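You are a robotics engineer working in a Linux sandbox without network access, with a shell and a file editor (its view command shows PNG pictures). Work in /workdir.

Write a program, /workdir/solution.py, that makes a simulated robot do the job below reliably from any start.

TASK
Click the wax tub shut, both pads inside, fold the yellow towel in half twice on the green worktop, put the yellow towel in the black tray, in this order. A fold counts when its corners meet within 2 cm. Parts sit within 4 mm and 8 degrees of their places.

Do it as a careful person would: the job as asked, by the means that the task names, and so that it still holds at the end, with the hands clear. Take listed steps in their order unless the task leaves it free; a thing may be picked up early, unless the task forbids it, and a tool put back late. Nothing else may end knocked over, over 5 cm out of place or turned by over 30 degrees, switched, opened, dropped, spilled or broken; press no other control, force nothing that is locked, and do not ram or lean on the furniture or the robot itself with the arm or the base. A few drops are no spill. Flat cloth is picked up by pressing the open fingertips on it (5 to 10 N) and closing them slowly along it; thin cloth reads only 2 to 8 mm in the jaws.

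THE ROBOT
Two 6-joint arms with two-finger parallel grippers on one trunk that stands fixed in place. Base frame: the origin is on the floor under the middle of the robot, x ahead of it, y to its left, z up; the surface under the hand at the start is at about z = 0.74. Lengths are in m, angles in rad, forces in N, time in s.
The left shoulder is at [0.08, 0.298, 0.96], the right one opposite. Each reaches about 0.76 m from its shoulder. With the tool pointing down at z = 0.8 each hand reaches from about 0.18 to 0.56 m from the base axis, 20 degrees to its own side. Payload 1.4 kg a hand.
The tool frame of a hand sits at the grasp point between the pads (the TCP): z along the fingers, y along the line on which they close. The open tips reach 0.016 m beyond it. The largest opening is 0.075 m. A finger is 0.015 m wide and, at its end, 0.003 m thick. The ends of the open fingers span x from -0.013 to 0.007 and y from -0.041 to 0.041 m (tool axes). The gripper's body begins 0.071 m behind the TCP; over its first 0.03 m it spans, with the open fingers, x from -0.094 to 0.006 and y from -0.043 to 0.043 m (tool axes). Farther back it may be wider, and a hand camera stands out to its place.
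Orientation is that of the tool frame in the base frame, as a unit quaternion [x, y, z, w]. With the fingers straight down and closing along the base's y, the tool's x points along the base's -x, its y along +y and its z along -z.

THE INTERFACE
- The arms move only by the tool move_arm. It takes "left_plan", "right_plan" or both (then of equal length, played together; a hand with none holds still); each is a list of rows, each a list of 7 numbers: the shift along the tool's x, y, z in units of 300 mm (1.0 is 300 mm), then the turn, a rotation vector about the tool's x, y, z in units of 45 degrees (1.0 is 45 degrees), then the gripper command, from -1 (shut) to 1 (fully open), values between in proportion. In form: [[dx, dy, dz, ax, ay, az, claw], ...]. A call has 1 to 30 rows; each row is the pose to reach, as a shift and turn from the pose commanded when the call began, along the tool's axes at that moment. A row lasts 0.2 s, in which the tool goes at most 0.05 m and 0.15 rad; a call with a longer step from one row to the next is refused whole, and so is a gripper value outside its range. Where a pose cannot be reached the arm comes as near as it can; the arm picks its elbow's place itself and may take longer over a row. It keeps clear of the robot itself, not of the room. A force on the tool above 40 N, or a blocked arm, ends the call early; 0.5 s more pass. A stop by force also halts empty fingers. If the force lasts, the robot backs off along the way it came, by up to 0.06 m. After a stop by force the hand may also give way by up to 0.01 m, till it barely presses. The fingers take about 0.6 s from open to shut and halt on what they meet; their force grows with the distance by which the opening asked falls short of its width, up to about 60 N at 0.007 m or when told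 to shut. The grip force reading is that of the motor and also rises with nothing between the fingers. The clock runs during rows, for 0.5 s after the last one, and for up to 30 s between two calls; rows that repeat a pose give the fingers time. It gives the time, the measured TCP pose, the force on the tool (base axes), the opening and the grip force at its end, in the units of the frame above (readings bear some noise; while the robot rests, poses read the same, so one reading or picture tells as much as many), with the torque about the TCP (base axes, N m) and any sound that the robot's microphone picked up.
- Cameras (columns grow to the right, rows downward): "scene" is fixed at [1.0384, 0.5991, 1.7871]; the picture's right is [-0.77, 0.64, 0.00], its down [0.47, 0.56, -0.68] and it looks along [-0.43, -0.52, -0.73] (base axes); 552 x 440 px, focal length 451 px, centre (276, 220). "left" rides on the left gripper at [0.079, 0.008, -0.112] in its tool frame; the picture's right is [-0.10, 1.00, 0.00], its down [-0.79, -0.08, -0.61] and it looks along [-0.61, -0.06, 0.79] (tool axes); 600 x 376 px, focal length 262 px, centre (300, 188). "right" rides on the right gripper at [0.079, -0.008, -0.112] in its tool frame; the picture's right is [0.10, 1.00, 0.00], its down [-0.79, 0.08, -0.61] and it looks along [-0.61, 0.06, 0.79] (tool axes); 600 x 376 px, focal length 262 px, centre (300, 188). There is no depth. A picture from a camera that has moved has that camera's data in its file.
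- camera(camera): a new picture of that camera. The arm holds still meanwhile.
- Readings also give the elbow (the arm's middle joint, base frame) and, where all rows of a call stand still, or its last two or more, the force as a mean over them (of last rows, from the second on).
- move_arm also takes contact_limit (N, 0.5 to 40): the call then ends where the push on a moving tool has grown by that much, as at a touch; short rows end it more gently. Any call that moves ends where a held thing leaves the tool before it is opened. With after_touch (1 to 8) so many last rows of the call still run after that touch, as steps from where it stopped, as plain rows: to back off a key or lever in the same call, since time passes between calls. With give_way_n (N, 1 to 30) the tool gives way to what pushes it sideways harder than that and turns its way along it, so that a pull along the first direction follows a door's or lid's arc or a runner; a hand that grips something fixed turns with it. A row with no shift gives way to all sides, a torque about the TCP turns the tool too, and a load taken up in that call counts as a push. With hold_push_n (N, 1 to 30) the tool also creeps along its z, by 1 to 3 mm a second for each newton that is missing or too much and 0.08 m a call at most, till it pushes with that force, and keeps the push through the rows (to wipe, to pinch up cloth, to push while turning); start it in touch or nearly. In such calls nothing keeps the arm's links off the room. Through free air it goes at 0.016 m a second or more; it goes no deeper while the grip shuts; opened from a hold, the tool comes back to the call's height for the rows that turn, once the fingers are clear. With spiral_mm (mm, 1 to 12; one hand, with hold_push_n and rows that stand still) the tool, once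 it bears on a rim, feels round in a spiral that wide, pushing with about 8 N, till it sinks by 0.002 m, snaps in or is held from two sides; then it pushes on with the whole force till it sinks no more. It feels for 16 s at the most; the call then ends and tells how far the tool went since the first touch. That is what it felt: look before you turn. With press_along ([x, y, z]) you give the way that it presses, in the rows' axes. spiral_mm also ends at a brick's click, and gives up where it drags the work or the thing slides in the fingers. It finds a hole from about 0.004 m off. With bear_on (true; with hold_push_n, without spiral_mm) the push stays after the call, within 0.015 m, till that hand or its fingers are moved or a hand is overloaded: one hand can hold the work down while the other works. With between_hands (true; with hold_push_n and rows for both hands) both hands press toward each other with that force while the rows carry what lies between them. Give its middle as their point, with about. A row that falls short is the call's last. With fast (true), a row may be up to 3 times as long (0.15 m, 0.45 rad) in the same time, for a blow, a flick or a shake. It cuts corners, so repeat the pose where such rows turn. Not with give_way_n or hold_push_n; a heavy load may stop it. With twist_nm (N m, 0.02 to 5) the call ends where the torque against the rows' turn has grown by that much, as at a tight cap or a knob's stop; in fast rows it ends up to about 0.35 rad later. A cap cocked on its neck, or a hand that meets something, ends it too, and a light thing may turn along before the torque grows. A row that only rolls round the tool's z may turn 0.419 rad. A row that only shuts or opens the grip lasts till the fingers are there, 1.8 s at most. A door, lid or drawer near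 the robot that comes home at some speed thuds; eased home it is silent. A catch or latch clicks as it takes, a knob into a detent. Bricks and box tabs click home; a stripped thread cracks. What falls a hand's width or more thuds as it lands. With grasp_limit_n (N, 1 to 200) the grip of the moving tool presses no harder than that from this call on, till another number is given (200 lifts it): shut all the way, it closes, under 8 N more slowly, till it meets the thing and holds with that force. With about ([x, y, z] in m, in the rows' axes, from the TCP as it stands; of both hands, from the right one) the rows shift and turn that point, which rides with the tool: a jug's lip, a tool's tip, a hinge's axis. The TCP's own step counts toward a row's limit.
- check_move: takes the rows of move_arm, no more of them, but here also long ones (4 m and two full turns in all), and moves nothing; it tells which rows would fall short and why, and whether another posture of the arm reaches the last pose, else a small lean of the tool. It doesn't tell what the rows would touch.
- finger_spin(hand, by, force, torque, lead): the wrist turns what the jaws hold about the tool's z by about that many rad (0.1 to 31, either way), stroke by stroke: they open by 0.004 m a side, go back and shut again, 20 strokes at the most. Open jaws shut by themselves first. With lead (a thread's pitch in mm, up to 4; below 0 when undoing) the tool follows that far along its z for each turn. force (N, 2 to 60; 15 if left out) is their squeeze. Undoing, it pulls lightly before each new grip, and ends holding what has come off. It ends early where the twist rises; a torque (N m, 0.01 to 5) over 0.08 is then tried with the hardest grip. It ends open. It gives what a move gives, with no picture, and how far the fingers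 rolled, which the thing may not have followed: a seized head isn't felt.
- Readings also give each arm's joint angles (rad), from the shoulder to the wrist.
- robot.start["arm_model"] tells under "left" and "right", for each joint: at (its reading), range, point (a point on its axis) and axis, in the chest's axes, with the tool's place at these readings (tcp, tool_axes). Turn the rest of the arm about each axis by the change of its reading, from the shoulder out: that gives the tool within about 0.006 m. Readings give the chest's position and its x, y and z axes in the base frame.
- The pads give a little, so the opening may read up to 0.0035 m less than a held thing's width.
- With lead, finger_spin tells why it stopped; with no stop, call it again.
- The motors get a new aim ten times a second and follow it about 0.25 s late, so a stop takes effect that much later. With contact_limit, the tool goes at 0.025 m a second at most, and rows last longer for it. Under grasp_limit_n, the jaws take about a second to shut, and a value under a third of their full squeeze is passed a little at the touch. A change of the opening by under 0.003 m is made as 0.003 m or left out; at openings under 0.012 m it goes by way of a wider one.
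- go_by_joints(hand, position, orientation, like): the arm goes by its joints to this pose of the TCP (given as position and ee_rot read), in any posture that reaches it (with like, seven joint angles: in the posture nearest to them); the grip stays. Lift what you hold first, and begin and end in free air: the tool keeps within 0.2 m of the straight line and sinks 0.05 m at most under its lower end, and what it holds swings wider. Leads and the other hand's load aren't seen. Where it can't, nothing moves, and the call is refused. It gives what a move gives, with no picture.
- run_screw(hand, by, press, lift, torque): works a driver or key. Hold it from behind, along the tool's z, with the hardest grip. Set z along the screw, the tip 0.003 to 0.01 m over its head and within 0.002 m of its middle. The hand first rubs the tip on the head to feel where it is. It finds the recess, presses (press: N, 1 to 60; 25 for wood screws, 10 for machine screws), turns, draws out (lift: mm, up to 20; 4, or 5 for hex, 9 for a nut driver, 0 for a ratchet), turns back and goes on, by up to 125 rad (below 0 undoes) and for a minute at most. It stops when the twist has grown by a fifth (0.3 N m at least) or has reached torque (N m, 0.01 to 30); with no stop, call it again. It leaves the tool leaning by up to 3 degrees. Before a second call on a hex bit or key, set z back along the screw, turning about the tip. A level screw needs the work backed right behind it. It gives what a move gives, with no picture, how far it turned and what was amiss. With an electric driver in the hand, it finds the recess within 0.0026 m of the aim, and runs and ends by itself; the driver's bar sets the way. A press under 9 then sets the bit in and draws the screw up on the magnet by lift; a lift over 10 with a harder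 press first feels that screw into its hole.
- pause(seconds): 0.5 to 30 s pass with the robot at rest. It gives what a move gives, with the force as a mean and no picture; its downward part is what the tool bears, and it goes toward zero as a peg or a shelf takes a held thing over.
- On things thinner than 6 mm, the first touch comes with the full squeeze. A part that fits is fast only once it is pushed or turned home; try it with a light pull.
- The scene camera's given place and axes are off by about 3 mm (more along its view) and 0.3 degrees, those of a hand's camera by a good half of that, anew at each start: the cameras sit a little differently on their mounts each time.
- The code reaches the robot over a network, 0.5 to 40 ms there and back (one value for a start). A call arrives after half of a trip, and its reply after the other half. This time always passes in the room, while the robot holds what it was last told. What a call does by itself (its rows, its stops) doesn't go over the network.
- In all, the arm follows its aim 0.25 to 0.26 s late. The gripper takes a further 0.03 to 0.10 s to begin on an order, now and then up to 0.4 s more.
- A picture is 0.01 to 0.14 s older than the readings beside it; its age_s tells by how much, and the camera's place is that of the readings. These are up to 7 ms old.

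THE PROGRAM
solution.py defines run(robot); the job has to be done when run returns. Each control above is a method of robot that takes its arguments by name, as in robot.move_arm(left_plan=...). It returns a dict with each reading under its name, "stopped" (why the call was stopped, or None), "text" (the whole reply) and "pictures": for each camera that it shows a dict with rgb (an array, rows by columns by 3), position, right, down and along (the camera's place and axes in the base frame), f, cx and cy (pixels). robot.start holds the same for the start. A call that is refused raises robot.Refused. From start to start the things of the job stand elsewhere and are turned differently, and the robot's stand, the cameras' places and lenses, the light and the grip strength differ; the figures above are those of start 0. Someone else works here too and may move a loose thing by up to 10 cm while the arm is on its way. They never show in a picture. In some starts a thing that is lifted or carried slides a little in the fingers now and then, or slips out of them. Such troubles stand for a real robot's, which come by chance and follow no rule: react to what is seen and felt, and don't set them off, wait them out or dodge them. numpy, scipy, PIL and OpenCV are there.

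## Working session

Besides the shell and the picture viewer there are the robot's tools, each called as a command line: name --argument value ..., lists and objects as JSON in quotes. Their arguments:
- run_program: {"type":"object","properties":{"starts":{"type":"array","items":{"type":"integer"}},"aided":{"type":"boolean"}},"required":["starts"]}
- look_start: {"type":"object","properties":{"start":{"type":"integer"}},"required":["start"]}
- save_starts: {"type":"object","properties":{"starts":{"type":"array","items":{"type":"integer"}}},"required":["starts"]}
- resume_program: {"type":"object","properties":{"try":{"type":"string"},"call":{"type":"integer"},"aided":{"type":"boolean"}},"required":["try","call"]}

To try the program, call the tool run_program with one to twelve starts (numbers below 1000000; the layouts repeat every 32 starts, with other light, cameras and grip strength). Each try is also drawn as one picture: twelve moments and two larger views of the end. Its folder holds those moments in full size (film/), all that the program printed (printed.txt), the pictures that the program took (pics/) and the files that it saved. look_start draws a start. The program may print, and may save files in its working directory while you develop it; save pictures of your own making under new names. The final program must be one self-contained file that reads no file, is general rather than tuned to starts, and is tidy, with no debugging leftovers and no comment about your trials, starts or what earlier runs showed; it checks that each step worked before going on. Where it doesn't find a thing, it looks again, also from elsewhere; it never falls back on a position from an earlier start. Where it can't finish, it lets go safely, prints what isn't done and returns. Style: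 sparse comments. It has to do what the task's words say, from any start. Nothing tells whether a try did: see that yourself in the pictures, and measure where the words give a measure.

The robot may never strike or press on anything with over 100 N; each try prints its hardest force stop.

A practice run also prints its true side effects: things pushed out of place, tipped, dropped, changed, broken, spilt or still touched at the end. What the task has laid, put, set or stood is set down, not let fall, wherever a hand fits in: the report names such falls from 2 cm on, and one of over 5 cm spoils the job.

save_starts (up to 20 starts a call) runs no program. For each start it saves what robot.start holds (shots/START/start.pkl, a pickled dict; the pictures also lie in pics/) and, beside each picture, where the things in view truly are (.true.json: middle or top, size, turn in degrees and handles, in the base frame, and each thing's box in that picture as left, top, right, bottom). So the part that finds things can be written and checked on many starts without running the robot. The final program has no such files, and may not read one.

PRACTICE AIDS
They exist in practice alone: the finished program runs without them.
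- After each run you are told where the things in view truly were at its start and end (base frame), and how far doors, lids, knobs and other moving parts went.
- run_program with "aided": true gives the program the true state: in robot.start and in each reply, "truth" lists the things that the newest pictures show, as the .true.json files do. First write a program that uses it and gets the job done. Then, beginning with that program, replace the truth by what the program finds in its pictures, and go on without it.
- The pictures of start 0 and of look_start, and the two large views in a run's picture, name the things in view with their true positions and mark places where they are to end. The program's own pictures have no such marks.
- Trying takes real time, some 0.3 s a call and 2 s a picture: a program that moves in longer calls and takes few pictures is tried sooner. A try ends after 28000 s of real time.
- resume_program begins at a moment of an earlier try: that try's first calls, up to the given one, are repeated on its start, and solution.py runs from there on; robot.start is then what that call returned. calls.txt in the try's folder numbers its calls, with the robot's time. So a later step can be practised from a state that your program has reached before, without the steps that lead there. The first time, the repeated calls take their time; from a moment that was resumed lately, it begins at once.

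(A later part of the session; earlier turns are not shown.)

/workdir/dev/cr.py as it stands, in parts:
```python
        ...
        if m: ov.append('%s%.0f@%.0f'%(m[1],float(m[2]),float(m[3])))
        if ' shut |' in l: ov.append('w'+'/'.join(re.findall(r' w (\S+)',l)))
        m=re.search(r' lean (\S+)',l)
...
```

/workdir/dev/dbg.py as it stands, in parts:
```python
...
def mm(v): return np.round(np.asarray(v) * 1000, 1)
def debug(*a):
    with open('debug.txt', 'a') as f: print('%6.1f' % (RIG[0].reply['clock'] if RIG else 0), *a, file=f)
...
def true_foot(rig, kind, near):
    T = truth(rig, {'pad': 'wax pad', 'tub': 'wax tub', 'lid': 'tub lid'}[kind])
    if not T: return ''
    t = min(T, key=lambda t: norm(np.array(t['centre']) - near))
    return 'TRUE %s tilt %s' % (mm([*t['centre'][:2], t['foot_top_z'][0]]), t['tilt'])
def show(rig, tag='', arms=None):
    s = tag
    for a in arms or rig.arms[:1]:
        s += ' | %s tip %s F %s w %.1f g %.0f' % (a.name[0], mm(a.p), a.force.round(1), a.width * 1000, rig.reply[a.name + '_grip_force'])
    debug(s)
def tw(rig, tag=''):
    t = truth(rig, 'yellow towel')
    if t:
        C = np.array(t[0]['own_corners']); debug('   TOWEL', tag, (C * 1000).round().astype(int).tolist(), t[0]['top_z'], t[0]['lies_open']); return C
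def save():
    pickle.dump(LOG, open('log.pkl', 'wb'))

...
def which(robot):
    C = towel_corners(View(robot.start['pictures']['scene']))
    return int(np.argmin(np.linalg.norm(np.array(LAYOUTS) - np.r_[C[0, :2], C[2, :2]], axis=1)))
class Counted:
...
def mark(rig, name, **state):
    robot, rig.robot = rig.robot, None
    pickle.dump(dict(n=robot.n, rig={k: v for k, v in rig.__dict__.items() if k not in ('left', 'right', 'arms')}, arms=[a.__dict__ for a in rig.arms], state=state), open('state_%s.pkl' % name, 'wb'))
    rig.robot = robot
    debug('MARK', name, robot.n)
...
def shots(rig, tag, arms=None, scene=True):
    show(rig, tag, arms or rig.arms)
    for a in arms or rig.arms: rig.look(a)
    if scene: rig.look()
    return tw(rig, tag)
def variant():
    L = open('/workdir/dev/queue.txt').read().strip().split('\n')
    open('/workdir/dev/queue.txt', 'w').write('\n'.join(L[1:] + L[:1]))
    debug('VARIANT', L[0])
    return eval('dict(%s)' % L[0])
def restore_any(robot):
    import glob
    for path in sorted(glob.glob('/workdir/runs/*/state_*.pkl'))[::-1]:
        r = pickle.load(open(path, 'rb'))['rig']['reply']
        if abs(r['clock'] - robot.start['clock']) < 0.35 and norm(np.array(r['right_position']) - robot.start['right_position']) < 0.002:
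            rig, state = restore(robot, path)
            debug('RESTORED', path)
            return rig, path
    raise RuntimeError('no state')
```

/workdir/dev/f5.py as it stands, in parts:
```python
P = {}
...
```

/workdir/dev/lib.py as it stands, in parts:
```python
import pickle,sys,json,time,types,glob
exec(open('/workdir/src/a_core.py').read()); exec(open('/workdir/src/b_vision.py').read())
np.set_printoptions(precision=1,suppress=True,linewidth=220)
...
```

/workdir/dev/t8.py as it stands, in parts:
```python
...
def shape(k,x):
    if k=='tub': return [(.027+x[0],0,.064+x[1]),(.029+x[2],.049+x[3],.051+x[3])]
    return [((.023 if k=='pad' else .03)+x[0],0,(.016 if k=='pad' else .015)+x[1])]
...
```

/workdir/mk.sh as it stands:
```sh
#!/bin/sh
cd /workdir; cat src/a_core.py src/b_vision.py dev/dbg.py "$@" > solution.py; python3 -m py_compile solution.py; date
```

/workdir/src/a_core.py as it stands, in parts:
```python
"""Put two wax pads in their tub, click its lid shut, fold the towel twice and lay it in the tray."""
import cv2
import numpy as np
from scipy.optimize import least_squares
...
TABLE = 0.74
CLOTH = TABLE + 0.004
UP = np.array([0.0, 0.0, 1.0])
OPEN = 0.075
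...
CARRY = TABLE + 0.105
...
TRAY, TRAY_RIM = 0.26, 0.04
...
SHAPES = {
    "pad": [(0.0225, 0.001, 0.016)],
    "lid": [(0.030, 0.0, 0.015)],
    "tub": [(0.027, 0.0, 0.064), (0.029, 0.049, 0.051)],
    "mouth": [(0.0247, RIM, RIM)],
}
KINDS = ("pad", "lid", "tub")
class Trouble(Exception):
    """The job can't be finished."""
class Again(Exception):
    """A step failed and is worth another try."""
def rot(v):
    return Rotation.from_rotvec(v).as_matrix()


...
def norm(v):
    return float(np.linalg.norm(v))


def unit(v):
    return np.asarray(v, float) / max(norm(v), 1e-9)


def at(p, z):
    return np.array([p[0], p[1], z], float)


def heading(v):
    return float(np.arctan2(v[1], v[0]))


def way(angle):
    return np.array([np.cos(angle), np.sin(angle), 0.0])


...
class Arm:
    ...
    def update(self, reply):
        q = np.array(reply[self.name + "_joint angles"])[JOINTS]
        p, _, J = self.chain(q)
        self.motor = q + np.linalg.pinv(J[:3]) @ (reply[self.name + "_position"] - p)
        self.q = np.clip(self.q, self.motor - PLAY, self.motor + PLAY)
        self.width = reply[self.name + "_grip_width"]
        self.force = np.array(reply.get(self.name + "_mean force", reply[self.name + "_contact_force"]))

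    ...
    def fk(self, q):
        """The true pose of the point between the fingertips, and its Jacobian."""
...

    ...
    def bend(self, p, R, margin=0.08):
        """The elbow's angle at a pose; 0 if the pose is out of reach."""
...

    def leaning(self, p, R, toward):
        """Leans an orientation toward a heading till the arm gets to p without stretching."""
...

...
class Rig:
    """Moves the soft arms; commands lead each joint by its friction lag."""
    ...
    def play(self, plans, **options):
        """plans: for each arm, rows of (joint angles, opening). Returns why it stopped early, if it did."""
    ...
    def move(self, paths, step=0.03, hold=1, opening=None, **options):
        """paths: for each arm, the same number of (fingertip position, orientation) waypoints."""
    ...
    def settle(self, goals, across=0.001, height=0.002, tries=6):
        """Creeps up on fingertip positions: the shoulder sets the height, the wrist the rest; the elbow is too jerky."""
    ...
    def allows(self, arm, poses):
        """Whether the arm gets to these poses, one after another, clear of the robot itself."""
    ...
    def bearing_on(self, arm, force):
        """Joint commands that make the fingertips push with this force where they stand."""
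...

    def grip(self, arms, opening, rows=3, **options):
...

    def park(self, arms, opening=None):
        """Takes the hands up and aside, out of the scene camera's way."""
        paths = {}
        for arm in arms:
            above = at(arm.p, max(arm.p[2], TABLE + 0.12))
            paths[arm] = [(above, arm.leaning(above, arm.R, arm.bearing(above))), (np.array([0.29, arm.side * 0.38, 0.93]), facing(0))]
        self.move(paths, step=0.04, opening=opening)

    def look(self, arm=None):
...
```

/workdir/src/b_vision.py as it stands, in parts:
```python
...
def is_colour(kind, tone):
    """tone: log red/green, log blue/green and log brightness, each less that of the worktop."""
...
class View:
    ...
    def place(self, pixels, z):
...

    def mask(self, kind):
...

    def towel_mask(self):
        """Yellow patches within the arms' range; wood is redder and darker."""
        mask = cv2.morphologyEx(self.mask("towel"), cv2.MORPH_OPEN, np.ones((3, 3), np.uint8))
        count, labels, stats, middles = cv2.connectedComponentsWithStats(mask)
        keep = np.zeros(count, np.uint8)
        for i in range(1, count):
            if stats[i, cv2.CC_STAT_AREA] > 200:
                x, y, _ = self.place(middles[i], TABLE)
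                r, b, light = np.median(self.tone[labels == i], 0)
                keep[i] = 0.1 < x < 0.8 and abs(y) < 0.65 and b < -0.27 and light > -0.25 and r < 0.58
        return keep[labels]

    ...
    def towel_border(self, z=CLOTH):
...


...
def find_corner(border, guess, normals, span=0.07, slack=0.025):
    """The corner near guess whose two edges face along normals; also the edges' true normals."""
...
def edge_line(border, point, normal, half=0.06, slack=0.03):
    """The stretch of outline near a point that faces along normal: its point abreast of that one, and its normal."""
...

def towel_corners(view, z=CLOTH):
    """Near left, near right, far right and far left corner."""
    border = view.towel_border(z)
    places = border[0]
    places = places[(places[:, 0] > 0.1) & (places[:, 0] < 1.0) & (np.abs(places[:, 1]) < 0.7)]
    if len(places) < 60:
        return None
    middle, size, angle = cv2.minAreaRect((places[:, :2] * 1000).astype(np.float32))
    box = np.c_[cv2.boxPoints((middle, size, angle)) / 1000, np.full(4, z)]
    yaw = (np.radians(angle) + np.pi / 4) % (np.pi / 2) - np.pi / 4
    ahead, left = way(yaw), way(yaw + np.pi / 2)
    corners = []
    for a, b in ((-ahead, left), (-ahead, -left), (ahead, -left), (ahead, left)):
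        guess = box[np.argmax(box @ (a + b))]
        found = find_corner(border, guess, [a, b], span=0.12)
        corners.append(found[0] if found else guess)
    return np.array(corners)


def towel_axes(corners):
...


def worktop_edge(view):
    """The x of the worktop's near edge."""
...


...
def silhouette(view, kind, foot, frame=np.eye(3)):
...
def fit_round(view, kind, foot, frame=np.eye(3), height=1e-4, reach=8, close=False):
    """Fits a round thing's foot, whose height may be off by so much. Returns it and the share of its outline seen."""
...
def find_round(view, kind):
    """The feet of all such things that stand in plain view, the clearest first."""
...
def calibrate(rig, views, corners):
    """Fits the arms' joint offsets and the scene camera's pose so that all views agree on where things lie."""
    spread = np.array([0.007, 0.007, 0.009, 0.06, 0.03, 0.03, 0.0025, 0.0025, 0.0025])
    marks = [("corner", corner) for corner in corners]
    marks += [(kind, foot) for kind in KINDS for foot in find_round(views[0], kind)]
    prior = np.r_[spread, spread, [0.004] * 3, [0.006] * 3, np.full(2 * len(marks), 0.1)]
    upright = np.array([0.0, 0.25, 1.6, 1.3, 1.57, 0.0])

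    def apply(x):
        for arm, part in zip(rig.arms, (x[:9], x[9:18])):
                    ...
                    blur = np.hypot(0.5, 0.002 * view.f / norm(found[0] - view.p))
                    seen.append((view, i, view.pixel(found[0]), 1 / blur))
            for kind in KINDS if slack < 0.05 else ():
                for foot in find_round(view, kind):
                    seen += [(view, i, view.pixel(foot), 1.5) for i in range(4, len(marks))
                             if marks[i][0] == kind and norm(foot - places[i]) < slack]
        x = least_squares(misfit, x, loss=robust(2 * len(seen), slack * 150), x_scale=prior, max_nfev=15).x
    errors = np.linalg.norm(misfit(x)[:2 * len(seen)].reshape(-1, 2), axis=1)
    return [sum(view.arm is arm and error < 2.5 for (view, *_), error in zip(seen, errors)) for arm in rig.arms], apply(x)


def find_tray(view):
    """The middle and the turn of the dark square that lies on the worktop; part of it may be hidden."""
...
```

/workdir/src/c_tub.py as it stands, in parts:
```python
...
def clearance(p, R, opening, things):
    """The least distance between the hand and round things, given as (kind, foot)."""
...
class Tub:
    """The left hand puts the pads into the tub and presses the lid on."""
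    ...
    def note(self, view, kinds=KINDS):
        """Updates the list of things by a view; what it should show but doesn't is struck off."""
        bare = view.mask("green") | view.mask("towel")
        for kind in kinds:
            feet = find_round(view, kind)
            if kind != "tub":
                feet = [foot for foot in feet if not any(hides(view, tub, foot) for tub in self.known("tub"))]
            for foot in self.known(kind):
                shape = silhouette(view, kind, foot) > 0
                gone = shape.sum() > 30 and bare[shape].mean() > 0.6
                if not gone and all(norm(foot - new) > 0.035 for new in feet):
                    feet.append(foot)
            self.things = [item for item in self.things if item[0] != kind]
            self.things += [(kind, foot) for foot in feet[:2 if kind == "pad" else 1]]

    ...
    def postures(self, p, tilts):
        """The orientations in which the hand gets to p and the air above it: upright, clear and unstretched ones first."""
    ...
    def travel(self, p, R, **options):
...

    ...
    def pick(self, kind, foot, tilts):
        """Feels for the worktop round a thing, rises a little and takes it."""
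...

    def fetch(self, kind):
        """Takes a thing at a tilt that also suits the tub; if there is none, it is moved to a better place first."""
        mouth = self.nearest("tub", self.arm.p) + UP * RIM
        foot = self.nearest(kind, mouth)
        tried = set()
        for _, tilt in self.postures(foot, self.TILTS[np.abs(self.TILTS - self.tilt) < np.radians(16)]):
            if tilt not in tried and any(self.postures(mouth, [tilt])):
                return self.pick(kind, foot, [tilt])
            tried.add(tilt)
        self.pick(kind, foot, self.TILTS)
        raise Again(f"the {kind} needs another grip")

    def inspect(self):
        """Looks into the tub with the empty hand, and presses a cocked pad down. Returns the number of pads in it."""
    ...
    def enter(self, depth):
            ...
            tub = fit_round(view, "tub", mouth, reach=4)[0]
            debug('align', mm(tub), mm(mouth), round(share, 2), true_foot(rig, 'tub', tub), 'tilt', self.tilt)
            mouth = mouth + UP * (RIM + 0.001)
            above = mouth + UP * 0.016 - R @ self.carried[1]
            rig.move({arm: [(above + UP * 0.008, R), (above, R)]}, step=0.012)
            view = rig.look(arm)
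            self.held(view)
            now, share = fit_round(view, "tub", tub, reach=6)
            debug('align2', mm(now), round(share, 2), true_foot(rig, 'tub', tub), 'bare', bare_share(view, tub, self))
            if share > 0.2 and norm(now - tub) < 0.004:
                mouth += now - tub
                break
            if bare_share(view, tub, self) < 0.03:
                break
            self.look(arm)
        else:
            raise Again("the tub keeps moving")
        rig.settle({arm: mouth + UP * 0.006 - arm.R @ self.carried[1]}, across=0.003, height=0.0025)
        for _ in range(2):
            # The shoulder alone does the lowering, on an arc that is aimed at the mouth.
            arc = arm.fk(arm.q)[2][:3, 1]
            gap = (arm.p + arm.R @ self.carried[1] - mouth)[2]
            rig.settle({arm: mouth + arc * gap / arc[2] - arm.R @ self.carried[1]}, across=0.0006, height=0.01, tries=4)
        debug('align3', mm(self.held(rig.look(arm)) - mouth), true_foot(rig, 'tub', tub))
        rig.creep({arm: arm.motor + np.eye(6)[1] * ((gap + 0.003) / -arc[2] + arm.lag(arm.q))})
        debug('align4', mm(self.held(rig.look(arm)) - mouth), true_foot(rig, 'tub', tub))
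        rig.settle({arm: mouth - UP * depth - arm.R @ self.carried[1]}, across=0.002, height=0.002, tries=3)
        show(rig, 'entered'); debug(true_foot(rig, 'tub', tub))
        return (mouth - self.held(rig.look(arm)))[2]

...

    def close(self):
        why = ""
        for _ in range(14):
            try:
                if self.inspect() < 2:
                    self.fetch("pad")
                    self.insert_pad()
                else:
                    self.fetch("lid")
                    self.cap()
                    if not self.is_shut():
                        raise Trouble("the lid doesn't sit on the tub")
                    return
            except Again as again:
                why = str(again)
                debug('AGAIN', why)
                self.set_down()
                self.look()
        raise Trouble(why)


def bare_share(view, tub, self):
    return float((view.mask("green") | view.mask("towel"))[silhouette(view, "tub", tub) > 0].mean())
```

```bash
cd /workdir && cp src/d_towel.py dev/d_towel_v2.py && cat > src/d_towel.py <<'E'


class Hold:
    """A hand's hold on an edge of the cloth; inward leads from that edge across the cloth."""

    def __init__(self, arm, edge, inward, yaw, bite, tilt=0.0):
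        self.arm, self.edge, self.inward, self.yaw = arm, edge, inward, yaw
        self.opening, self.tilt, self.pitch = bite + 0.006, tilt, 0.0
        self.target, self.radius = None, None

    def facing(self, tilt):
        return rot(np.cross(way(self.yaw), UP) * self.pitch) @ facing(self.yaw, tilt, heading(self.inward))

    def pose(self, p):
        toward = heading(self.inward) if self.inward[0] > 0.7 else self.arm.bearing(p)
        return p, self.arm.leaning(p, self.facing(self.tilt), toward)

    def suit(self, places):
        """Leans the hand forward, for the whole of the hold, till it gets to these places at their tilts."""
        for self.pitch in np.radians(np.arange(0, 25, 4)):
            if all(self.arm.bend(p, self.facing(tilt)) > 0.8 for p, tilt in places):
                break

    def over(self, height):
        """The pose with the outer fingertip so high above the worktop, just outside the edge."""
        jaws = self.inward * np.cos(self.tilt) + UP * np.sin(self.tilt)
        return self.pose(at(self.edge - self.inward * 0.006, TABLE + height) + jaws * self.opening / 2)

    def arc(self, half, degrees):
        """A pose on the arc round the place where the fold is to lie."""
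        angle = np.radians(degrees)
        hinge = at(self.target - self.inward * half, TABLE)
        return self.pose(hinge + self.radius * (self.inward * np.cos(angle) + UP * np.sin(angle)))


class Towel:
    """Both hands fold the near edge onto the far one; the right folds the strip and draws it into the tray."""

    def __init__(self, rig):
        self.rig = rig
        self.size = None
        self.holds = []

    def find(self, layers):
        """The towel's corners, if it lies flat in so many layers."""
        def corners_in(view):
            corners = towel_corners(view, TABLE + 0.004 * layers)
            if corners is None:
                return None
            sides = np.linalg.norm(corners - np.roll(corners, -1, 0), axis=1)
            size = sides[1:].mean() if layers == 1 else self.size
            expected = size / np.array([1 + (layers > 2), 1 + (layers > 1)] * 2)
            debug('find', mm(corners[:, :2]).tolist(), mm(sides - expected))
            tw(self.rig)
            if size > 0.2 and np.all(np.abs(sides - expected) < 0.035):
                self.size = size
                return corners

        return self.rig.seek(corners_in, "towel, flat and square,")

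    def approach(self, holds, locate):
        """Comes down over the edges; locate(hold, view) tells where a hand's edge really is."""
        rig = self.rig
        for height, slack in ((0.08, 0.03), (0.045, 0.009)):
            rig.move({h.arm: [h.over(height)] for h in holds}, opening=holds[0].opening, hold=2)
            for hold in holds:
                edge = locate(hold, rig.look(hold.arm))
                debug('approach', hold.arm.name, mm(hold.edge), edge is not None and mm(edge))
                if edge is None or norm(edge[:2] - hold.edge[:2]) > slack:
                    raise Again("the towel isn't where it was seen")
                hold.edge = edge

    def pinch(self, holds, layers):
        """Sets one finger on the cloth and the other on the worktop beside it, presses, shuts them slowly and lifts."""
        rig, arms, height = self.rig, [hold.arm for hold in holds], 0.016 + 0.004 * layers
        rig.move({h.arm: [h.over(height)] for h in holds}, step=0.012)
        rig.settle({h.arm: h.over(height)[0] for h in holds}, across=0.0015, height=0.005)
        rig.move({h.arm: [h.over(-0.002)] for h in holds}, step=0.005)
        if any(arm.p[2] > TABLE + 0.025 for arm in arms):
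            raise Again("a finger has landed on something")
        self.holds = holds
        for _ in range(4):
            rig.play({arm: [(rig.bearing_on(arm, -7 * UP), arm.opening)] * 2 for arm in arms})
            show(rig, 'pressed', arms)
            plans = {}
            for hold, arm in zip(holds, arms):
                # A tilted hand has to sink as it shuts, to keep its outer finger down.
                sink = np.linalg.pinv(arm.fk(arm.q)[2]) @ np.r_[-UP * np.sin(hold.tilt) * arm.opening / 2, 0, 0, 0]
                shares = np.linspace(0, 1, 17 if hold.tilt else 9)[1:]
                plans[arm] = [(arm.sent + sink * t, arm.opening * (1 - t)) for t in shares]
            if not rig.play(plans, grasp_limit_n=200):
                break
            for arm in arms:
                arm.opening = arm.width
        rig.grip(arms, 0.0, rows=1)
        show(rig, 'shut', arms)
        self.carry({arm: [(at(arm.p, TABLE + 0.04), arm.R)] for arm in arms}, step=0.012)
        shots(rig, 'lift', arms, False)
        if any(arm.width < 0.0026 * layers - 0.0008 + 0.0006 * (layers == 2) for arm in arms):
            raise Again("the jaws hold too few layers")

    def carry(self, paths, step=0.02, hold=1):
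        """Moves with the cloth in hand."""
        for _ in range(3):
            stop = self.rig.move(paths, step=step, hold=hold)
            if any(arm.width < 0.0012 for arm in paths):
                raise Again("the towel has slipped")
            if not stop:
                return
            paths = {arm: path[-1:] for arm, path in paths.items()}
        raise Again("the hand is held up")

    def let_go(self):
        """Lowers what the hands hold, opens them and lifts them clear."""
        rig, holds, self.holds = self.rig, self.holds, []
        if holds:
            rig.move({h.arm: [h.pose(at(h.arm.p, TABLE + 0.02))] for h in holds}, step=0.012, contact_limit=12)
            rig.grip([h.arm for h in holds], holds[0].opening, rows=2)
            rig.move({h.arm: [h.pose(at(h.arm.p, TABLE + 0.1))] for h in holds})

    def corner(self, arm, guess, normals):
        """A corner that lies on the worktop and its edges' normals, as the hand or else the scene camera sees them."""
        for camera in (arm, None):
            found = find_corner(self.rig.look(camera).towel_border(guess[2]), guess, normals, 0.12, 0.05)
            debug('far', mm(guess), found and mm(found[0]))
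            if found:
                return found
        raise Again("a far corner can't be seen")

    def overhang(self, hold, view, layers):
        """How far the held edge would lie beyond the opposite one, reckoned from where the fold is."""
        probe = hold.target + way(hold.yaw) * 0.04
        half = 0.07 if view.arm or layers > 1 else 0.15
        far = rounded_edge(view, probe, hold.inward, 0.0025 * layers, half, 0.02)
        fold = rounded_edge(view, probe - hold.inward * self.size / 2, -hold.inward, 0.01 * layers - 0.003, half, 0.04)
        if far is None or fold is None:
            return None
        if view.arm:
            hold.target = hold.target + hold.inward * np.clip((far - probe) @ hold.inward, -0.01, 0.01)
        return self.size - 2 * (far - fold) @ hold.inward

    def lay(self, holds, layers):
        """Lays the held edge on the opposite one; while the fold is out of place, lifts it and lays it anew."""
        half, angles = self.size / 2, (90, 65, 42, 22, 7 + 2 * layers)
        for tries_left in (3, 2, 1, 0):
            self.carry({h.arm: [h.arc(half, angle) for angle in angles] for h in holds})
            scene, overs = self.rig.look(), []
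            for hold in holds:
                seen = [self.overhang(hold, view, layers) for view in (scene, self.rig.look(hold.arm))]
                debug('overhang', hold.arm.name, [x and round(x * 1000) for x in seen], 'radius', mm(hold.radius))
                seen[1] = seen[1] and seen[1] - 0.012 * (layers - 1)
                overs.append(seen[1] or 0.0 if layers == 1 or seen[0] is None else seen[0])
            show(self.rig, 'laid', [h.arm for h in holds])
            tw(self.rig, 'laid')
            if not tries_left or max(map(abs, overs)) < 0.012 or layers == 2 and P.get('once'):
                return
            back = (25, 45, 75, 100, 65) if max(overs) > 0.008 else (25,)
            self.carry({h.arm: [h.arc(half, angle) for angle in back] for h in holds}, step=0.025, hold=0)
            angles = angles[-3:]
            for hold, over in zip(holds, overs):
                hold.radius -= np.clip(0.7 * over, -0.016, 0.016) * (abs(over) > 0.008)

    def first_fold(self):
        rig, inset = self.rig, 0.015
        tray = rig.seek(find_tray, "tray")
        corners = self.find(1)
        scene, half = rig.look(), self.size / 2
        ahead, left = towel_axes(corners)
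        holds = [Hold(arm, corner - left * arm.side * inset, ahead, heading(-left * arm.side), 0.03)
                 for arm, corner in zip(rig.arms, corners)]

        def near_corner(hold, view):
            side = left * hold.arm.side
            found = find_corner(view.towel_border(), hold.edge + side * inset, [-ahead, side], 0.1)
            return found and found[0] - side * inset

        self.approach(holds, near_corner)
        self.pinch(holds, 1)
        # The far edge is drawn within reach, as far as leaves the fold on the worktop and room beside tray and tub.
        far = max(0.49, worktop_edge(scene) + 0.028 + half * (1 + abs(left[0])))
        middle, apart = (holds[0].edge + holds[1].edge) / 2, norm(holds[0].edge - holds[1].edge) + 0.004
        middle = middle + ahead * (max(far - 0.25, 0.228 + half * abs(left[0])) - middle[0])
        shifts = [max(0.052 - beside(tray, middle + ahead * 0.17 - left * half), 0.0)]
        shifts += [(foot - middle) @ left - half - 0.05 for foot in find_round(scene, "tub")]
        debug('shifts', mm(shifts))
        middle = middle + left * np.clip(min(shifts), -0.02, 0.04)
        self.carry({h.arm: [h.pose(at(middle + left * h.arm.side * apart / 2, TABLE + 0.17))] for h in holds})
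        for hold in holds:
            hold.target, hold.radius = at(hold.arm.p + ahead * 0.25, CLOTH), P.get('radius1', 0.136)
        self.carry({h.arm: [h.arc(half, 90)] for h in holds})
        ends = [self.corner(h.arm, h.target + left * h.arm.side * inset, [ahead, left * h.arm.side])[0] for h in holds]
        tw(rig, 'far')
        left = unit(ends[0] - ends[1])
        # The top layer goes a little to the left: inside the second fold it gains on the outer one.
        middle = (ends[0] + ends[1]) / 2 + left * P.get('sigma', 0.005)
        for hold in holds:
            hold.target = middle + left * hold.arm.side * apart / 2
            hold.inward, hold.yaw = np.cross(left, UP), heading(-left * hold.arm.side)
        self.lay(holds, 1)
        self.holds = []
        rig.grip(rig.arms, 0.035, rows=2)
        # The open fingers comb the rolled-up edge flat.
        rig.move({h.arm: [h.pose(at(h.arm.p + h.inward * 0.045, TABLE + 0.027))] for h in holds}, step=0.012)
        rig.move({h.arm: [h.pose(at(h.arm.p - h.inward * 0.04, TABLE + 0.1))] for h in holds})
        shots(rig, 'FOLD1', None, False)

    def take_side(self, hold, back, layers, tray):
        """Takes hold of the right edge, so far back from its far corner."""
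        rig, left, ahead = self.rig, hold.inward, way(hold.yaw)
        room = beside(tray, hold.edge)
        debug('room', mm(room))
        if room < 0.028 or P.pop('slide%d' % layers, 0):
            p, R = hold.pose(at(hold.edge + left * 0.08, TABLE + 0.0025 * layers - 0.005))
            rig.slide(hold.arm, p, R, left * (0.045 - min(room, 0.028)), 0.05)
            raise Again("the towel lies too close to the tray")

        def locate(hold, view):
            top = TABLE + 0.0055 * layers
            rim = edge_line(view.towel_border(top), at(hold.edge + ahead * back + left * 0.08, top), ahead)
            edge = edge_line(view.towel_border(TABLE + 0.003 * layers), hold.edge, -left, 0.05)
            return edge and edge[0] + ahead * ((rim[0] - edge[0]) @ ahead - back if rim else 0)

        self.approach([hold], locate)
        self.pinch([hold], layers)

    def second_fold(self):
        rig, arm, half = self.rig, self.rig.right, self.size / 2
        tray, back = rig.seek(find_tray, "tray"), half / 2 - 0.007
        corners = self.find(2)
        ahead, left = towel_axes(corners)
        hold = Hold(arm, corners[2] - ahead * back, left, heading(ahead), 0.048, 0.13)
        # The left edge is drawn within reach, as far as leaves the fold clear of the tray.
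        target = corners[3] - ahead * back - left * 0.02
        while norm((target - arm.base)[:2]) > 0.42 and beside(tray, target) > half + 0.075:
            target = target - left * 0.005
        top, lean = at(target - left * 0.255, TABLE + 0.16), -P.get('lean', 0.2)
        hold.suit([(hold.edge, hold.tilt), (top, 0), (top + left * 0.09, 0), (target - left * 0.04 + UP * 0.02, lean)])
        debug('pitch', np.degrees(hold.pitch))
        self.take_side(hold, back, 2, tray)
        hold.tilt, hold.target, hold.radius = 0.0, target, P.get('radius', 0.129)
        rise = at(max(hold.edge, top, key=lambda p: p @ left), TABLE + 0.12)
        self.carry({arm: [hold.pose(rise), hold.pose(top), hold.arc(half, 100)]})
        corner, (left, _) = self.corner(arm, at(target + ahead * back, TABLE + 0.008), [left, ahead])
        tw(rig, 'far')
        ahead = np.cross(left, UP)
        hold.target, hold.inward, hold.yaw, hold.tilt = corner - ahead * back, left, heading(ahead), lean
        self.lay([hold], 2)
        debug('lean', np.degrees(np.arcsin(arm.R[:, 2] @ hold.inward)))
        self.holds = []
        rig.grip([arm], 0.055, rows=2)
        rig.move({arm: [hold.pose(arm.p + left * 0.01 + UP * 0.03), hold.pose(at(arm.p - left * 0.02, TABLE + 0.12))]}, step=0.015)
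        shots(rig, 'FOLD2', [arm], True)

    def stow(self):
        """Takes the stack by its fold; the free edges trail over the tray's rim, so that none of them turns under."""
        rig, arm, back = self.rig, self.rig.right, self.size / 4
        tray = rig.seek(find_tray, "tray")
        corners = self.find(4)
        ahead, left = towel_axes(corners)
        hold = Hold(arm, corners[2] - ahead * back, left, heading(ahead), 0.068, P.get('tilt4', 0.2))
        high = P.get('high', 0.085)

        def way_in(middle, turn):
            return [middle + way(turn + np.pi / 2) * across + UP * height for across, height in
                    ((0.125, high - 0.005), (0.05, high), (0.0, high), (-0.02, high - 0.015), (-0.032, 0.035))]

        hold.suit([(p, hold.tilt) for p in [hold.edge] + way_in(*tray)])
        self.take_side(hold, back, 4, tray)
        self.carry({arm: [hold.pose(at(hold.edge + left * 0.02, TABLE + high - 0.005))]}, step=0.012)
        for part in (slice(0, 3), slice(3, 5)):
            tray = find_tray(rig.look()) or find_tray(rig.look(arm)) or tray
            hold.yaw, hold.inward = tray[1], way(tray[1] + np.pi / 2)
            self.carry({arm: [hold.pose(p) for p in way_in(*tray)[part]]}, step=0.015)
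            shots(rig, 'mid' if part.start else 'over', [arm], False)
        self.holds = []
        rig.grip([arm], 0.04, rows=4)
        rig.move({arm: [hold.pose(at(arm.p, TABLE + 0.14))]}, step=0.015)
        shots(rig, 'STOWED', [arm], True)

    def is_stowed(self):
        rig = self.rig
        middle, turn = rig.seek(find_tray, "tray")
        view = rig.look()
        v, u = np.nonzero(view.towel_mask())
        places = (view.place(np.c_[u, v], TABLE + 0.025) - middle) @ np.array([way(turn), way(turn + np.pi / 2)]).T
        debug('stowed', len(places) and mm(np.percentile(places, [1, 99], axis=0)).tolist())
        return len(places) > 300 and np.mean(np.abs(places).max(1) < TRAY / 2) > 0.97

    def do(self, step):
        for tries_left in (3, 2, 1, 0):
            try:
                return step()
            except Again as again:
                debug('AGAIN', again)
                self.let_go()
                if not tries_left:
                    raise Trouble(again) from again
E
cat > src/e_survey.py <<'E'


def survey(rig):
    """Views the worktop from several poses of each hand and calibrates the arms. Returns the views."""
    for _ in range(2):
        scene = rig.look()
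        corners = towel_corners(scene)
        if corners is None:
            corners, scene = rig.seek(towel_corners, "towel"), rig.look()
        views = [scene] + [rig.look(arm) for arm in rig.arms]
        for ahead, aside, z, turn in ((0.02, 0.0, 0.97, 0.4), (0.1, 0.03, 0.9, 1.4), (0.0, 0.03, 0.87, -0.1)):
            goals = {}
            for arm, corner in zip(rig.arms, corners):
                p, R = at(corner + [ahead, arm.side * aside, 0], z), facing(-arm.side * turn)
                p[0] = max(p[0], 0.28)
                while not arm.bend(p, R) and p[0] > 0.28:
                    p = p + 0.02 * unit(at(arm.base - p, 0))
                goals[arm] = [(p, R)]
            rig.move(goals, step=0.04, hold=2, opening=0.0)
            views += [rig.look(arm) for arm in rig.arms]
        counts = calibrate(rig, views, corners)
        debug('calibrated', counts, [np.degrees(a.offsets).round(1) for a in rig.arms])
        if min(counts) >= 6:
            return views
        rig.park(rig.arms)
    raise Trouble("the cameras don't agree on where things lie")
E
cat > src/f_main.py <<'E'


def run(robot):
    robot = Counted(robot)
    rig = Rig(robot)
    P.update(variant(robot))
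    tub, towel = Tub(rig), Towel(rig)
    left = ["shutting the tub on both pads", "the first fold", "the second fold", "laying the towel in the tray"]
    try:
        views = survey(rig)
        rig.park([rig.right])
        if not P.get('notub'): tub.close(views)
        left.pop(0)
        for step in (towel.first_fold, towel.second_fold, towel.stow):
            mark(rig, step.__name__, size=towel.size)
            towel.do(step)
            if step == towel.stow and not towel.is_stowed():
                raise Trouble("the towel doesn't lie inside the tray")
            left.pop(0)
    except (Trouble, Again, robot.Refused) as trouble:
        print(f"Not done: {', '.join(left)} ({trouble}).")
        for release in (tub.set_down if tub.carried else towel.let_go, lambda: rig.park(rig.arms, OPEN)):
            with suppress(Trouble, Again, robot.Refused):
                release()
    save()
E
python3 - <<'E'
s=open('/workdir/src/a_core.py').read()
s=s.replace('import cv2\n','from contextlib import suppress\n\nimport cv2\n')
s=s.replace('''            paths[arm] = [(above, arm.leaning(above, arm.R, arm.bearing(above))), (np.array([0.29, arm.side * 0.38, 0.93]), facing(0))]
        self.move(paths, step=0.04, opening=opening)
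''','''            aside = np.array([0.29, arm.side * 0.38, 0.93])
            if norm(arm.p - aside) > 0.03:
                paths[arm] = [(above, arm.leaning(above, arm.R, arm.bearing(above))), (aside, facing(0))]
        if paths:
            self.move(paths, step=0.04, opening=opening)

    def slide(self, arm, p, R, shift, opening):
        """Presses the fingertips on a thing and slides it along the worktop."""
        self.move({arm: [(p + shift / 2 + UP * 0.07, R), (p + UP * 0.03, R)]}, opening=opening)
        self.move({arm: [(p, R), (p + shift, R)]}, step=0.006)
        self.move({arm: [(p + shift + UP * 0.07, R)]})
''')
s+='''
    def seek(self, finder, name):
        """What finder makes of the scene camera's view or, failing that, of the hands' views from above."""
        for arm, y in ((None, 0), (None, 0), (self.right, -0.35), (self.right, -0.1), (self.left, 0.1)):
            self.park(self.arms)
            if arm:
                self.move({arm: [(np.array([0.28, y, 0.98]), facing(0))]}, step=0.04, hold=2)
            found = finder(self.look(arm))
            if found is not None:
                return found
        raise Trouble(f"the {name} can't be found")
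'''
open('/workdir/src/a_core.py','w').write(s)
s=open('/workdir/src/b_vision.py').read()
s=s.replace('''def towel_corners(''','''def rounded_edge(view, point, normal, radius, half, slack):
    """The outermost place, abreast of a point, of a rounded edge of the towel; its outline is where sight grazes it."""
    found = edge_line(view.towel_border(TABLE + radius), at(point, TABLE + radius), normal, half, slack)
    if not found:
        return None
    sight = view.p - found[0]
    return found[0] - normal * radius * (np.hypot(sight @ normal, sight[2]) / sight[2] - 1)


def towel_corners(''')
s=s.replace('''    return [sum(view.arm is arm and error < 2.5 for (view, *_), error in zip(seen, errors)) for arm in rig.arms], apply(x)''','''    return [int(sum(view.arm is arm and error < 2.5 for (view, *_), error in zip(seen, errors))) for arm in rig.arms]''')
s=s.replace('''so that all views agree on where things lie."""''','''so that all views agree. Returns each arm's agreeing sightings."""''')
s+='''

def beside(tray, p):
    """How far a place lies to the left of the tray."""
    middle, turn = tray
    return (p - middle) @ way(turn + np.pi / 2) - TRAY / 2
'''
open('/workdir/src/b_vision.py','w').write(s)
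s=open('/workdir/src/c_tub.py').read()
s=s.replace('''            tried.add(tilt)
        self.pick(kind, foot, self.TILTS)
''','''            tried.add(tilt)
        if not any(self.postures(foot, self.TILTS)) or P.pop('draw', 0):
            self.draw_near(kind, foot)
        self.pick(kind, foot, self.TILTS)
''')
s=s.replace('''    def fetch(self, kind):''','''    def draw_near(self, kind, foot):
        """Slides a thing that the hand can't grasp toward the middle of the arm's range."""
        arm, others, options = self.arm, self.others(foot), []
        bearing, toward = arm.bearing(foot), heading(np.array([0.42, 0.3]) - foot[:2])
        for tilt, turn, swing in product(np.radians([0, 20, 35, 45, 52]), (1.57, -1.57), (0, 0.4, -0.4, 0.8, -0.8)):
            R, shift = facing(bearing + turn, tilt, bearing), way(toward + swing) * 0.08
            p = foot + unit(shift) * 0.006 + UP * (SHAPES[kind][0][2] - 0.007)
            room = min([clearance(p + shift * t, R, 0.0, others) for t in (0, 0.5, 1)] +
                       [norm((foot + shift * t - other)[:2]) - 0.062 for _, other in others for t in (0.5, 1)])
            options.append((0.01 * tilt + 0.005 * abs(swing) - min(room, 0.01), p, R, shift))
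        for _, p, R, shift in sorted(options, key=lambda option: option[0]):
            if self.rig.allows(arm, [(p + shift / 2 + UP * 0.07, R), (p + UP * 0.03, R), (p, R), (p + shift, R)]):
                self.travel(at(p + shift, CARRY), R, opening=0.0, hold=2)
                now, share = fit_round(self.look(arm), kind, foot, reach=14)
                debug('draw', mm(foot), mm(now), share, true_foot(self.rig, kind, now))
                self.rig.slide(arm, p + (now - foot) * (share > 0.25 and norm(now - foot) < 0.012), R, shift, 0.0)
                raise Again(f"the {kind} had to be drawn nearer")
        raise Trouble(f"the {kind} is out of reach")

    def fetch(self, kind):''')
s=s.replace('''    def close(self):
        why = ""
''','''    def close(self, views):
        for view in views:
            if view.arm is not self.rig.right:
                self.note(view, KINDS[::-1])
        why = ""
''')
s=s.replace('''            if bare_share(view, tub, self) < 0.03:''','''            if view.bare(silhouette(view, "tub", tub)) < 0.03:''').replace(", 'bare', bare_share(view, tub, self))",")")
s=s[:s.index('\n\ndef bare_share')]
s=s.replace('''        bare = view.mask("green") | view.mask("towel")
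''','').replace('''                shape = silhouette(view, kind, foot) > 0
                gone = shape.sum() > 30 and bare[shape].mean() > 0.6
''','''                gone = view.bare(silhouette(view, kind, foot)) > 0.6
''')
s=s.replace("        show(rig, 'entered'); debug(true_foot(rig, 'tub', tub))\n","        show(rig, 'entered')\n")
open('/workdir/src/c_tub.py','w').write(s)
s=open('/workdir/src/b_vision.py').read()
s=s.replace('''    def towel_mask(self):''','''    def bare(self, shape):
        """The share of a shape in the picture that shows only worktop or towel."""
        tone = self.tone[shape > 0]
        return np.mean(is_colour("green", tone) | is_colour("towel", tone)) if len(tone) > 30 else 0.0

    def towel_mask(self):''')
open('/workdir/src/b_vision.py','w').write(s)
s=open('/workdir/src/a_core.py').read()
s=s.replace('from contextlib import suppress\n','from contextlib import suppress\nfrom itertools import product\n')
open('/workdir/src/a_core.py','w').write(s)
s=open('/workdir/dev/dbg.py').read()
i=s.index('def variant'); j=s.index('def restore_any')
s=s[:i]+'''P = {}
def variant(robot=None, key=None):
    D = eval(open('/workdir/dev/variants.txt').read())
    v = dict(D.get('all', {}), **D.get(which(robot) if key is None else key, {}))
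    debug('VARIANT', v)
    return v
'''+s[j:]
open('/workdir/dev/dbg.py','w').write(s)
s=open('/workdir/dev/cr.py').read()
s=s.replace("""        m=re.search(r'overhang (\\w)\\w+ (\\S+) radius (\\S+)',l)
        if m: ov.append('%s%.0f@%.0f'%(m[1],float(m[2]),float(m[3])))""","""        m=re.search(r'overhang (\\w)\\w+ \\[(\\S+), (\\S+)\\] radius (\\S+)',l)
        if m: ov.append('%s%s/%s@%.0f'%(m[1],m[2][:3],m[3][:3],float(m[4])))""").replace("if ' shut |' in l","if ' lift |' in l")
open('/workdir/dev/cr.py','w').write(s)
E
cat > dev/variants.txt <<'E'
{'all': dict(notub=1, once=1), 11: dict(radius=.118, high=.07), 7: dict(radius=.118, high=.07, slide2=1), 13: dict(radius=.122,high=.07), 27: dict(radius=.122, tilt4=.3), 26: dict(radius=.129, tilt4=.3), 3: dict(radius=.122,tilt4=.1), 5: dict(radius=.118,tilt4=.1), 8: dict(radius=.129, slide4=1)}
E
./mk.sh src/c_tub.py src/d_towel.py src/e_survey.py src/f_main.py
```

```text
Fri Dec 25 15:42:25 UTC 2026
```

run_program --starts '[11,7,13,27,26,3,5,8]' --aided true

```text
start 11: the program ran to its end; ended at 120 s after 101 calls; force stops 0; side effects: none; picture: runs/035_start11/film.png
truly, at the start (base frame, m): wax tub middle [0.314, 0.168, 0.772], turned -32.0 degrees; wax pad middle [0.527, 0.285, 0.748], turned -125.0 degrees; wax pad middle [0.435, 0.248, 0.748], turned 85.0 degrees; tub lid middle [0.469, 0.447, 0.747], turned 31.0 degrees; yellow towel middle [0.502, -0.023, 0.744], its own corners [[0.306, 0.124, 0.744], [0.345, -0.217, 0.743], [0.7, -0.179, 0.745], [0.656, 0.174, 0.744]], 98% lying open; green worktop top [0.552, -0.05, 0.74], turned -90.0 degrees; black tray top [0.41, -0.4, 0.744], turned -90.0 degrees; black tray middle [0.41, -0.4, 0.76], turned -90.0 degrees
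truly, at the end (base frame, m): wax tub middle [0.314, 0.168, 0.772], turned -32.0 degrees; wax pad middle [0.527, 0.285, 0.748], turned -125.0 degrees; wax pad middle [0.435, 0.248, 0.748], turned 85.0 degrees; tub lid middle [0.469, 0.447, 0.747], turned 31.0 degrees; yellow towel middle [0.418, -0.405, 0.756], its own corners [[0.505, -0.324, 0.753], [0.506, -0.322, 0.758], [0.506, -0.33, 0.765], [0.508, -0.323, 0.747]], 25% lying open; green worktop top [0.552, -0.05, 0.74], turned -90.0 degrees; black tray top [0.41, -0.4, 0.744], turned -90.0 degrees; black tray middle [0.41, -0.4, 0.76], turned -90.0 degrees

start 7: the program ran to its end; ended at 131 s after 111 calls; force stops 0; side effects: none; picture: runs/035_start7/film.png
truly, at the start (base frame, m): wax tub middle [0.348, 0.074, 0.772], turned -9.0 degrees; wax pad middle [0.602, 0.16, 0.748], turned -11.0 degrees; wax pad middle [0.492, 0.323, 0.748], turned -154.0 degrees; tub lid middle [0.326, 0.177, 0.747], turned -41.0 degrees; yellow towel middle [0.472, -0.128, 0.744], its own corners [[0.272, 0.014, 0.744], [0.32, -0.326, 0.743], [0.674, -0.278, 0.745], [0.621, 0.073, 0.744]], 98% lying open; green worktop top [0.602, -0.15, 0.74], turned -90.0 degrees; black tray top [0.46, -0.5, 0.744], turned -90.0 degrees; red tray middle [0.36, 0.76, 0.753], turned -90.0 degrees
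truly, at the end (base frame, m): wax tub middle [0.348, 0.074, 0.772], turned -9.0 degrees; wax pad middle [0.602, 0.16, 0.748], turned -11.0 degrees; wax pad middle [0.492, 0.323, 0.748], turned -154.0 degrees; tub lid middle [0.326, 0.177, 0.747], turned -41.0 degrees; yellow towel middle [0.461, -0.495, 0.756], its own corners [[0.538, -0.404, 0.752], [0.542, -0.401, 0.756], [0.545, -0.416, 0.764], [0.543, -0.407, 0.747]], 26% lying open; green worktop top [0.602, -0.15, 0.74], turned -90.0 degrees; black tray top [0.46, -0.5, 0.744], turned -90.0 degrees; black tray middle [0.46, -0.5, 0.76], turned -90.0 degrees

start 13: the program ran to its end; ended at 113 s after 99 calls; force stops 0; side effects: none; picture: runs/035_start13/film.png
truly, at the start (base frame, m): wax tub middle [0.321, 0.298, 0.772], turned 103.0 degrees; wax pad middle [0.533, 0.477, 0.748], turned 91.0 degrees; wax pad middle [0.515, 0.34, 0.748], turned 45.0 degrees; tub lid middle [0.343, 0.492, 0.747], turned -7.0 degrees; yellow towel middle [0.552, 0.073, 0.744], its own corners [[0.38, 0.248, 0.744], [0.368, -0.095, 0.743], [0.725, -0.111, 0.745], [0.734, 0.245, 0.744]], 98% lying open; green worktop top [0.602, 0.05, 0.74], turned -90.0 degrees; black tray top [0.46, -0.3, 0.744], turned -90.0 degrees; black tray middle [0.46, -0.3, 0.76], turned -90.0 degrees
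truly, at the end (base frame, m): wax tub middle [0.321, 0.298, 0.772], turned 103.0 degrees; wax pad middle [0.533, 0.477, 0.748], turned 91.0 degrees; wax pad middle [0.515, 0.34, 0.748], turned 45.0 degrees; tub lid middle [0.343, 0.492, 0.747], turned -7.0 degrees; yellow towel middle [0.458, -0.299, 0.756], its own corners [[0.536, -0.214, 0.752], [0.547, -0.213, 0.751], [0.552, -0.227, 0.762], [0.545, -0.216, 0.747]], 26% lying open; green worktop top [0.602, 0.05, 0.74], turned -90.0 degrees; black tray top [0.46, -0.3, 0.744], turned -90.0 degrees; black tray middle [0.46, -0.3, 0.76], turned -90.0 degrees

start 27: the program ran to its end; ended at 111 s after 97 calls; force stops 0; side effects: none; picture: runs/035_start27/film.png
truly, at the start (base frame, m): wax tub middle [0.435, 0.223, 0.772], turned -26.0 degrees; wax pad middle [0.321, 0.062, 0.748], turned -19.0 degrees; wax pad middle [0.578, 0.117, 0.748], turned -74.0 degrees; tub lid middle [0.398, 0.321, 0.747], turned 70.0 degrees; yellow towel middle [0.509, -0.138, 0.744], its own corners [[0.297, -0.015, 0.744], [0.376, -0.349, 0.743], [0.724, -0.269, 0.745], [0.639, 0.076, 0.744]], 98% lying open; green worktop top [0.552, -0.15, 0.74], turned -90.0 degrees; black tray top [0.41, -0.5, 0.744], turned -90.0 degrees; red tray middle [0.31, 0.76, 0.753], turned -90.0 degrees; black tray middle [0.41, -0.5, 0.76], turned -90.0 degrees
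truly, at the end (base frame, m): wax tub middle [0.435, 0.223, 0.772], turned -26.0 degrees; wax pad middle [0.321, 0.062, 0.748], turned -19.0 degrees; wax pad middle [0.578, 0.117, 0.748], turned -74.0 degrees; tub lid middle [0.398, 0.321, 0.747], turned 70.0 degrees; yellow towel middle [0.414, -0.489, 0.756], its own corners [[0.502, -0.409, 0.753], [0.504, -0.406, 0.758], [0.506, -0.418, 0.764], [0.504, -0.408, 0.747]], 25% lying open; green worktop top [0.552, -0.15, 0.74], turned -90.0 degrees; black tray top [0.41, -0.5, 0.744], turned -90.0 degrees; black tray middle [0.41, -0.5, 0.76], turned -90.0 degrees

start 26: the program ran to its end; ended at 120 s after 100 calls; force stops 0; side effects: none; picture: runs/035_start26/film.png
truly, at the start (base frame, m): wax tub middle [0.566, 0.531, 0.772], turned 18.0 degrees; wax pad middle [0.428, 0.481, 0.748], turned -167.0 degrees; wax pad middle [0.462, 0.326, 0.748], turned 41.0 degrees; tub lid middle [0.33, 0.576, 0.747], turned -132.0 degrees; yellow towel middle [0.452, 0.058, 0.744], its own corners [[0.254, 0.202, 0.744], [0.298, -0.138, 0.743], [0.652, -0.095, 0.745], [0.604, 0.258, 0.744]], 98% lying open; green worktop top [0.552, 0.05, 0.74], turned -90.0 degrees; black tray top [0.41, -0.3, 0.744], turned -90.0 degrees; black tray middle [0.41, -0.3, 0.76], turned -90.0 degrees
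truly, at the end (base frame, m): wax tub middle [0.566, 0.531, 0.772], turned 18.0 degrees; wax pad middle [0.428, 0.481, 0.748], turned -167.0 degrees; wax pad middle [0.462, 0.326, 0.748], turned 41.0 degrees; tub lid middle [0.33, 0.576, 0.747], turned -132.0 degrees; yellow towel middle [0.415, -0.286, 0.756], its own corners [[0.503, -0.202, 0.753], [0.512, -0.209, 0.755], [0.507, -0.222, 0.766], [0.505, -0.201, 0.747]], 26% lying open; green worktop top [0.552, 0.05, 0.74], turned -90.0 degrees; black tray top [0.41, -0.3, 0.744], turned -90.0 degrees; black tray middle [0.41, -0.3, 0.76], turned -90.0 degrees

start 3: the program ran to its end; ended at 125 s after 105 calls; force stops 0; side effects: none; picture: runs/035_start3/film.png
truly, at the start (base frame, m): wax tub middle [0.405, 0.176, 0.772], turned 116.0 degrees; wax pad middle [0.29, 0.117, 0.748], turned -167.0 degrees; wax pad middle [0.628, 0.195, 0.748], turned -116.0 degrees; tub lid middle [0.517, 0.326, 0.747], turned -112.0 degrees; yellow towel middle [0.489, -0.134, 0.744], its own corners [[0.281, -0.003, 0.744], [0.348, -0.34, 0.743], [0.699, -0.273, 0.745], [0.627, 0.075, 0.744]], 98% lying open; green worktop top [0.602, -0.15, 0.74], turned -90.0 degrees; black tray top [0.46, -0.5, 0.744], turned -90.0 degrees
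truly, at the end (base frame, m): wax tub middle [0.405, 0.176, 0.772], turned 116.0 degrees; wax pad middle [0.29, 0.117, 0.748], turned -167.0 degrees; wax pad middle [0.628, 0.195, 0.748], turned -116.0 degrees; tub lid middle [0.517, 0.326, 0.747], turned -112.0 degrees; yellow towel middle [0.456, -0.509, 0.757], its own corners [[0.544, -0.433, 0.753], [0.551, -0.433, 0.756], [0.557, -0.451, 0.765], [0.548, -0.428, 0.747]], 26% lying open; green worktop top [0.602, -0.15, 0.74], turned -90.0 degrees; black tray top [0.46, -0.5, 0.744], turned -90.0 degrees; black tray middle [0.46, -0.5, 0.76], turned -90.0 degrees

start 5: the program ran to its end; ended at 120 s after 108 calls; force stops 0; side effects: none; picture: runs/035_start5/film.png
truly, at the start (base frame, m): wax tub middle [0.343, 0.304, 0.772], turned -173.0 degrees; wax pad middle [0.528, 0.32, 0.748], turned 60.0 degrees; wax pad middle [0.434, 0.446, 0.748], turned -103.0 degrees; tub lid middle [0.209, 0.316, 0.747], turned -86.0 degrees; yellow towel middle [0.45, 0.013, 0.744], its own corners [[0.25, 0.155, 0.744], [0.299, -0.185, 0.743], [0.652, -0.137, 0.745], [0.599, 0.214, 0.744]], 98% lying open; green worktop top [0.502, 0.0, 0.74], turned -90.0 degrees; black tray top [0.36, -0.35, 0.744], turned -90.0 degrees; black tray middle [0.36, -0.35, 0.76], turned -90.0 degrees
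truly, at the end (base frame, m): wax tub middle [0.343, 0.304, 0.772], turned -173.0 degrees; wax pad middle [0.528, 0.32, 0.748], turned 60.0 degrees; wax pad middle [0.434, 0.446, 0.748], turned -103.0 degrees; tub lid middle [0.209, 0.316, 0.747], turned -86.0 degrees; yellow towel middle [0.366, -0.353, 0.756], its own corners [[0.454, -0.262, 0.753], [0.46, -0.287, 0.758], [0.461, -0.304, 0.765], [0.461, -0.264, 0.747]], 28% lying open; green worktop top [0.502, 0.0, 0.74], turned -90.0 degrees; black tray top [0.36, -0.35, 0.744], turned -90.0 degrees; black tray middle [0.36, -0.35, 0.76], turned -90.0 degrees

start 8: the program ran to its end; ended at 120 s after 105 calls; force stops 0; side effects: none; picture: runs/035_start8/film.png
truly, at the start (base frame, m): wax tub middle [0.557, 0.339, 0.772], turned 72.0 degrees; wax pad middle [0.404, 0.113, 0.748], turned 67.0 degrees; wax pad middle [0.491, 0.164, 0.748], turned -9.0 degrees; tub lid middle [0.35, 0.249, 0.747], turned 66.0 degrees; yellow towel middle [0.513, -0.146, 0.744], its own corners [[0.32, 0.005, 0.744], [0.352, -0.336, 0.743], [0.708, -0.306, 0.745], [0.672, 0.048, 0.744]], 97% lying open; green worktop top [0.602, -0.15, 0.74], turned -90.0 degrees; black tray top [0.46, -0.5, 0.744], turned -90.0 degrees; red tray middle [0.36, 0.76, 0.753], turned -90.0 degrees
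truly, at the end (base frame, m): wax tub middle [0.557, 0.339, 0.772], turned 72.0 degrees; wax pad middle [0.404, 0.113, 0.748], turned 67.0 degrees; wax pad middle [0.491, 0.164, 0.748], turned -9.0 degrees; tub lid middle [0.35, 0.249, 0.747], turned 66.0 degrees; yellow towel middle [0.464, -0.502, 0.756], its own corners [[0.55, -0.422, 0.752], [0.552, -0.412, 0.757], [0.555, -0.428, 0.764], [0.551, -0.422, 0.747]], 27% lying open; green worktop top [0.602, -0.15, 0.74], turned -90.0 degrees; black tray top [0.46, -0.5, 0.744], turned -90.0 degrees; black tray middle [0.46, -0.5, 0.76], turned -90.0 degrees
```

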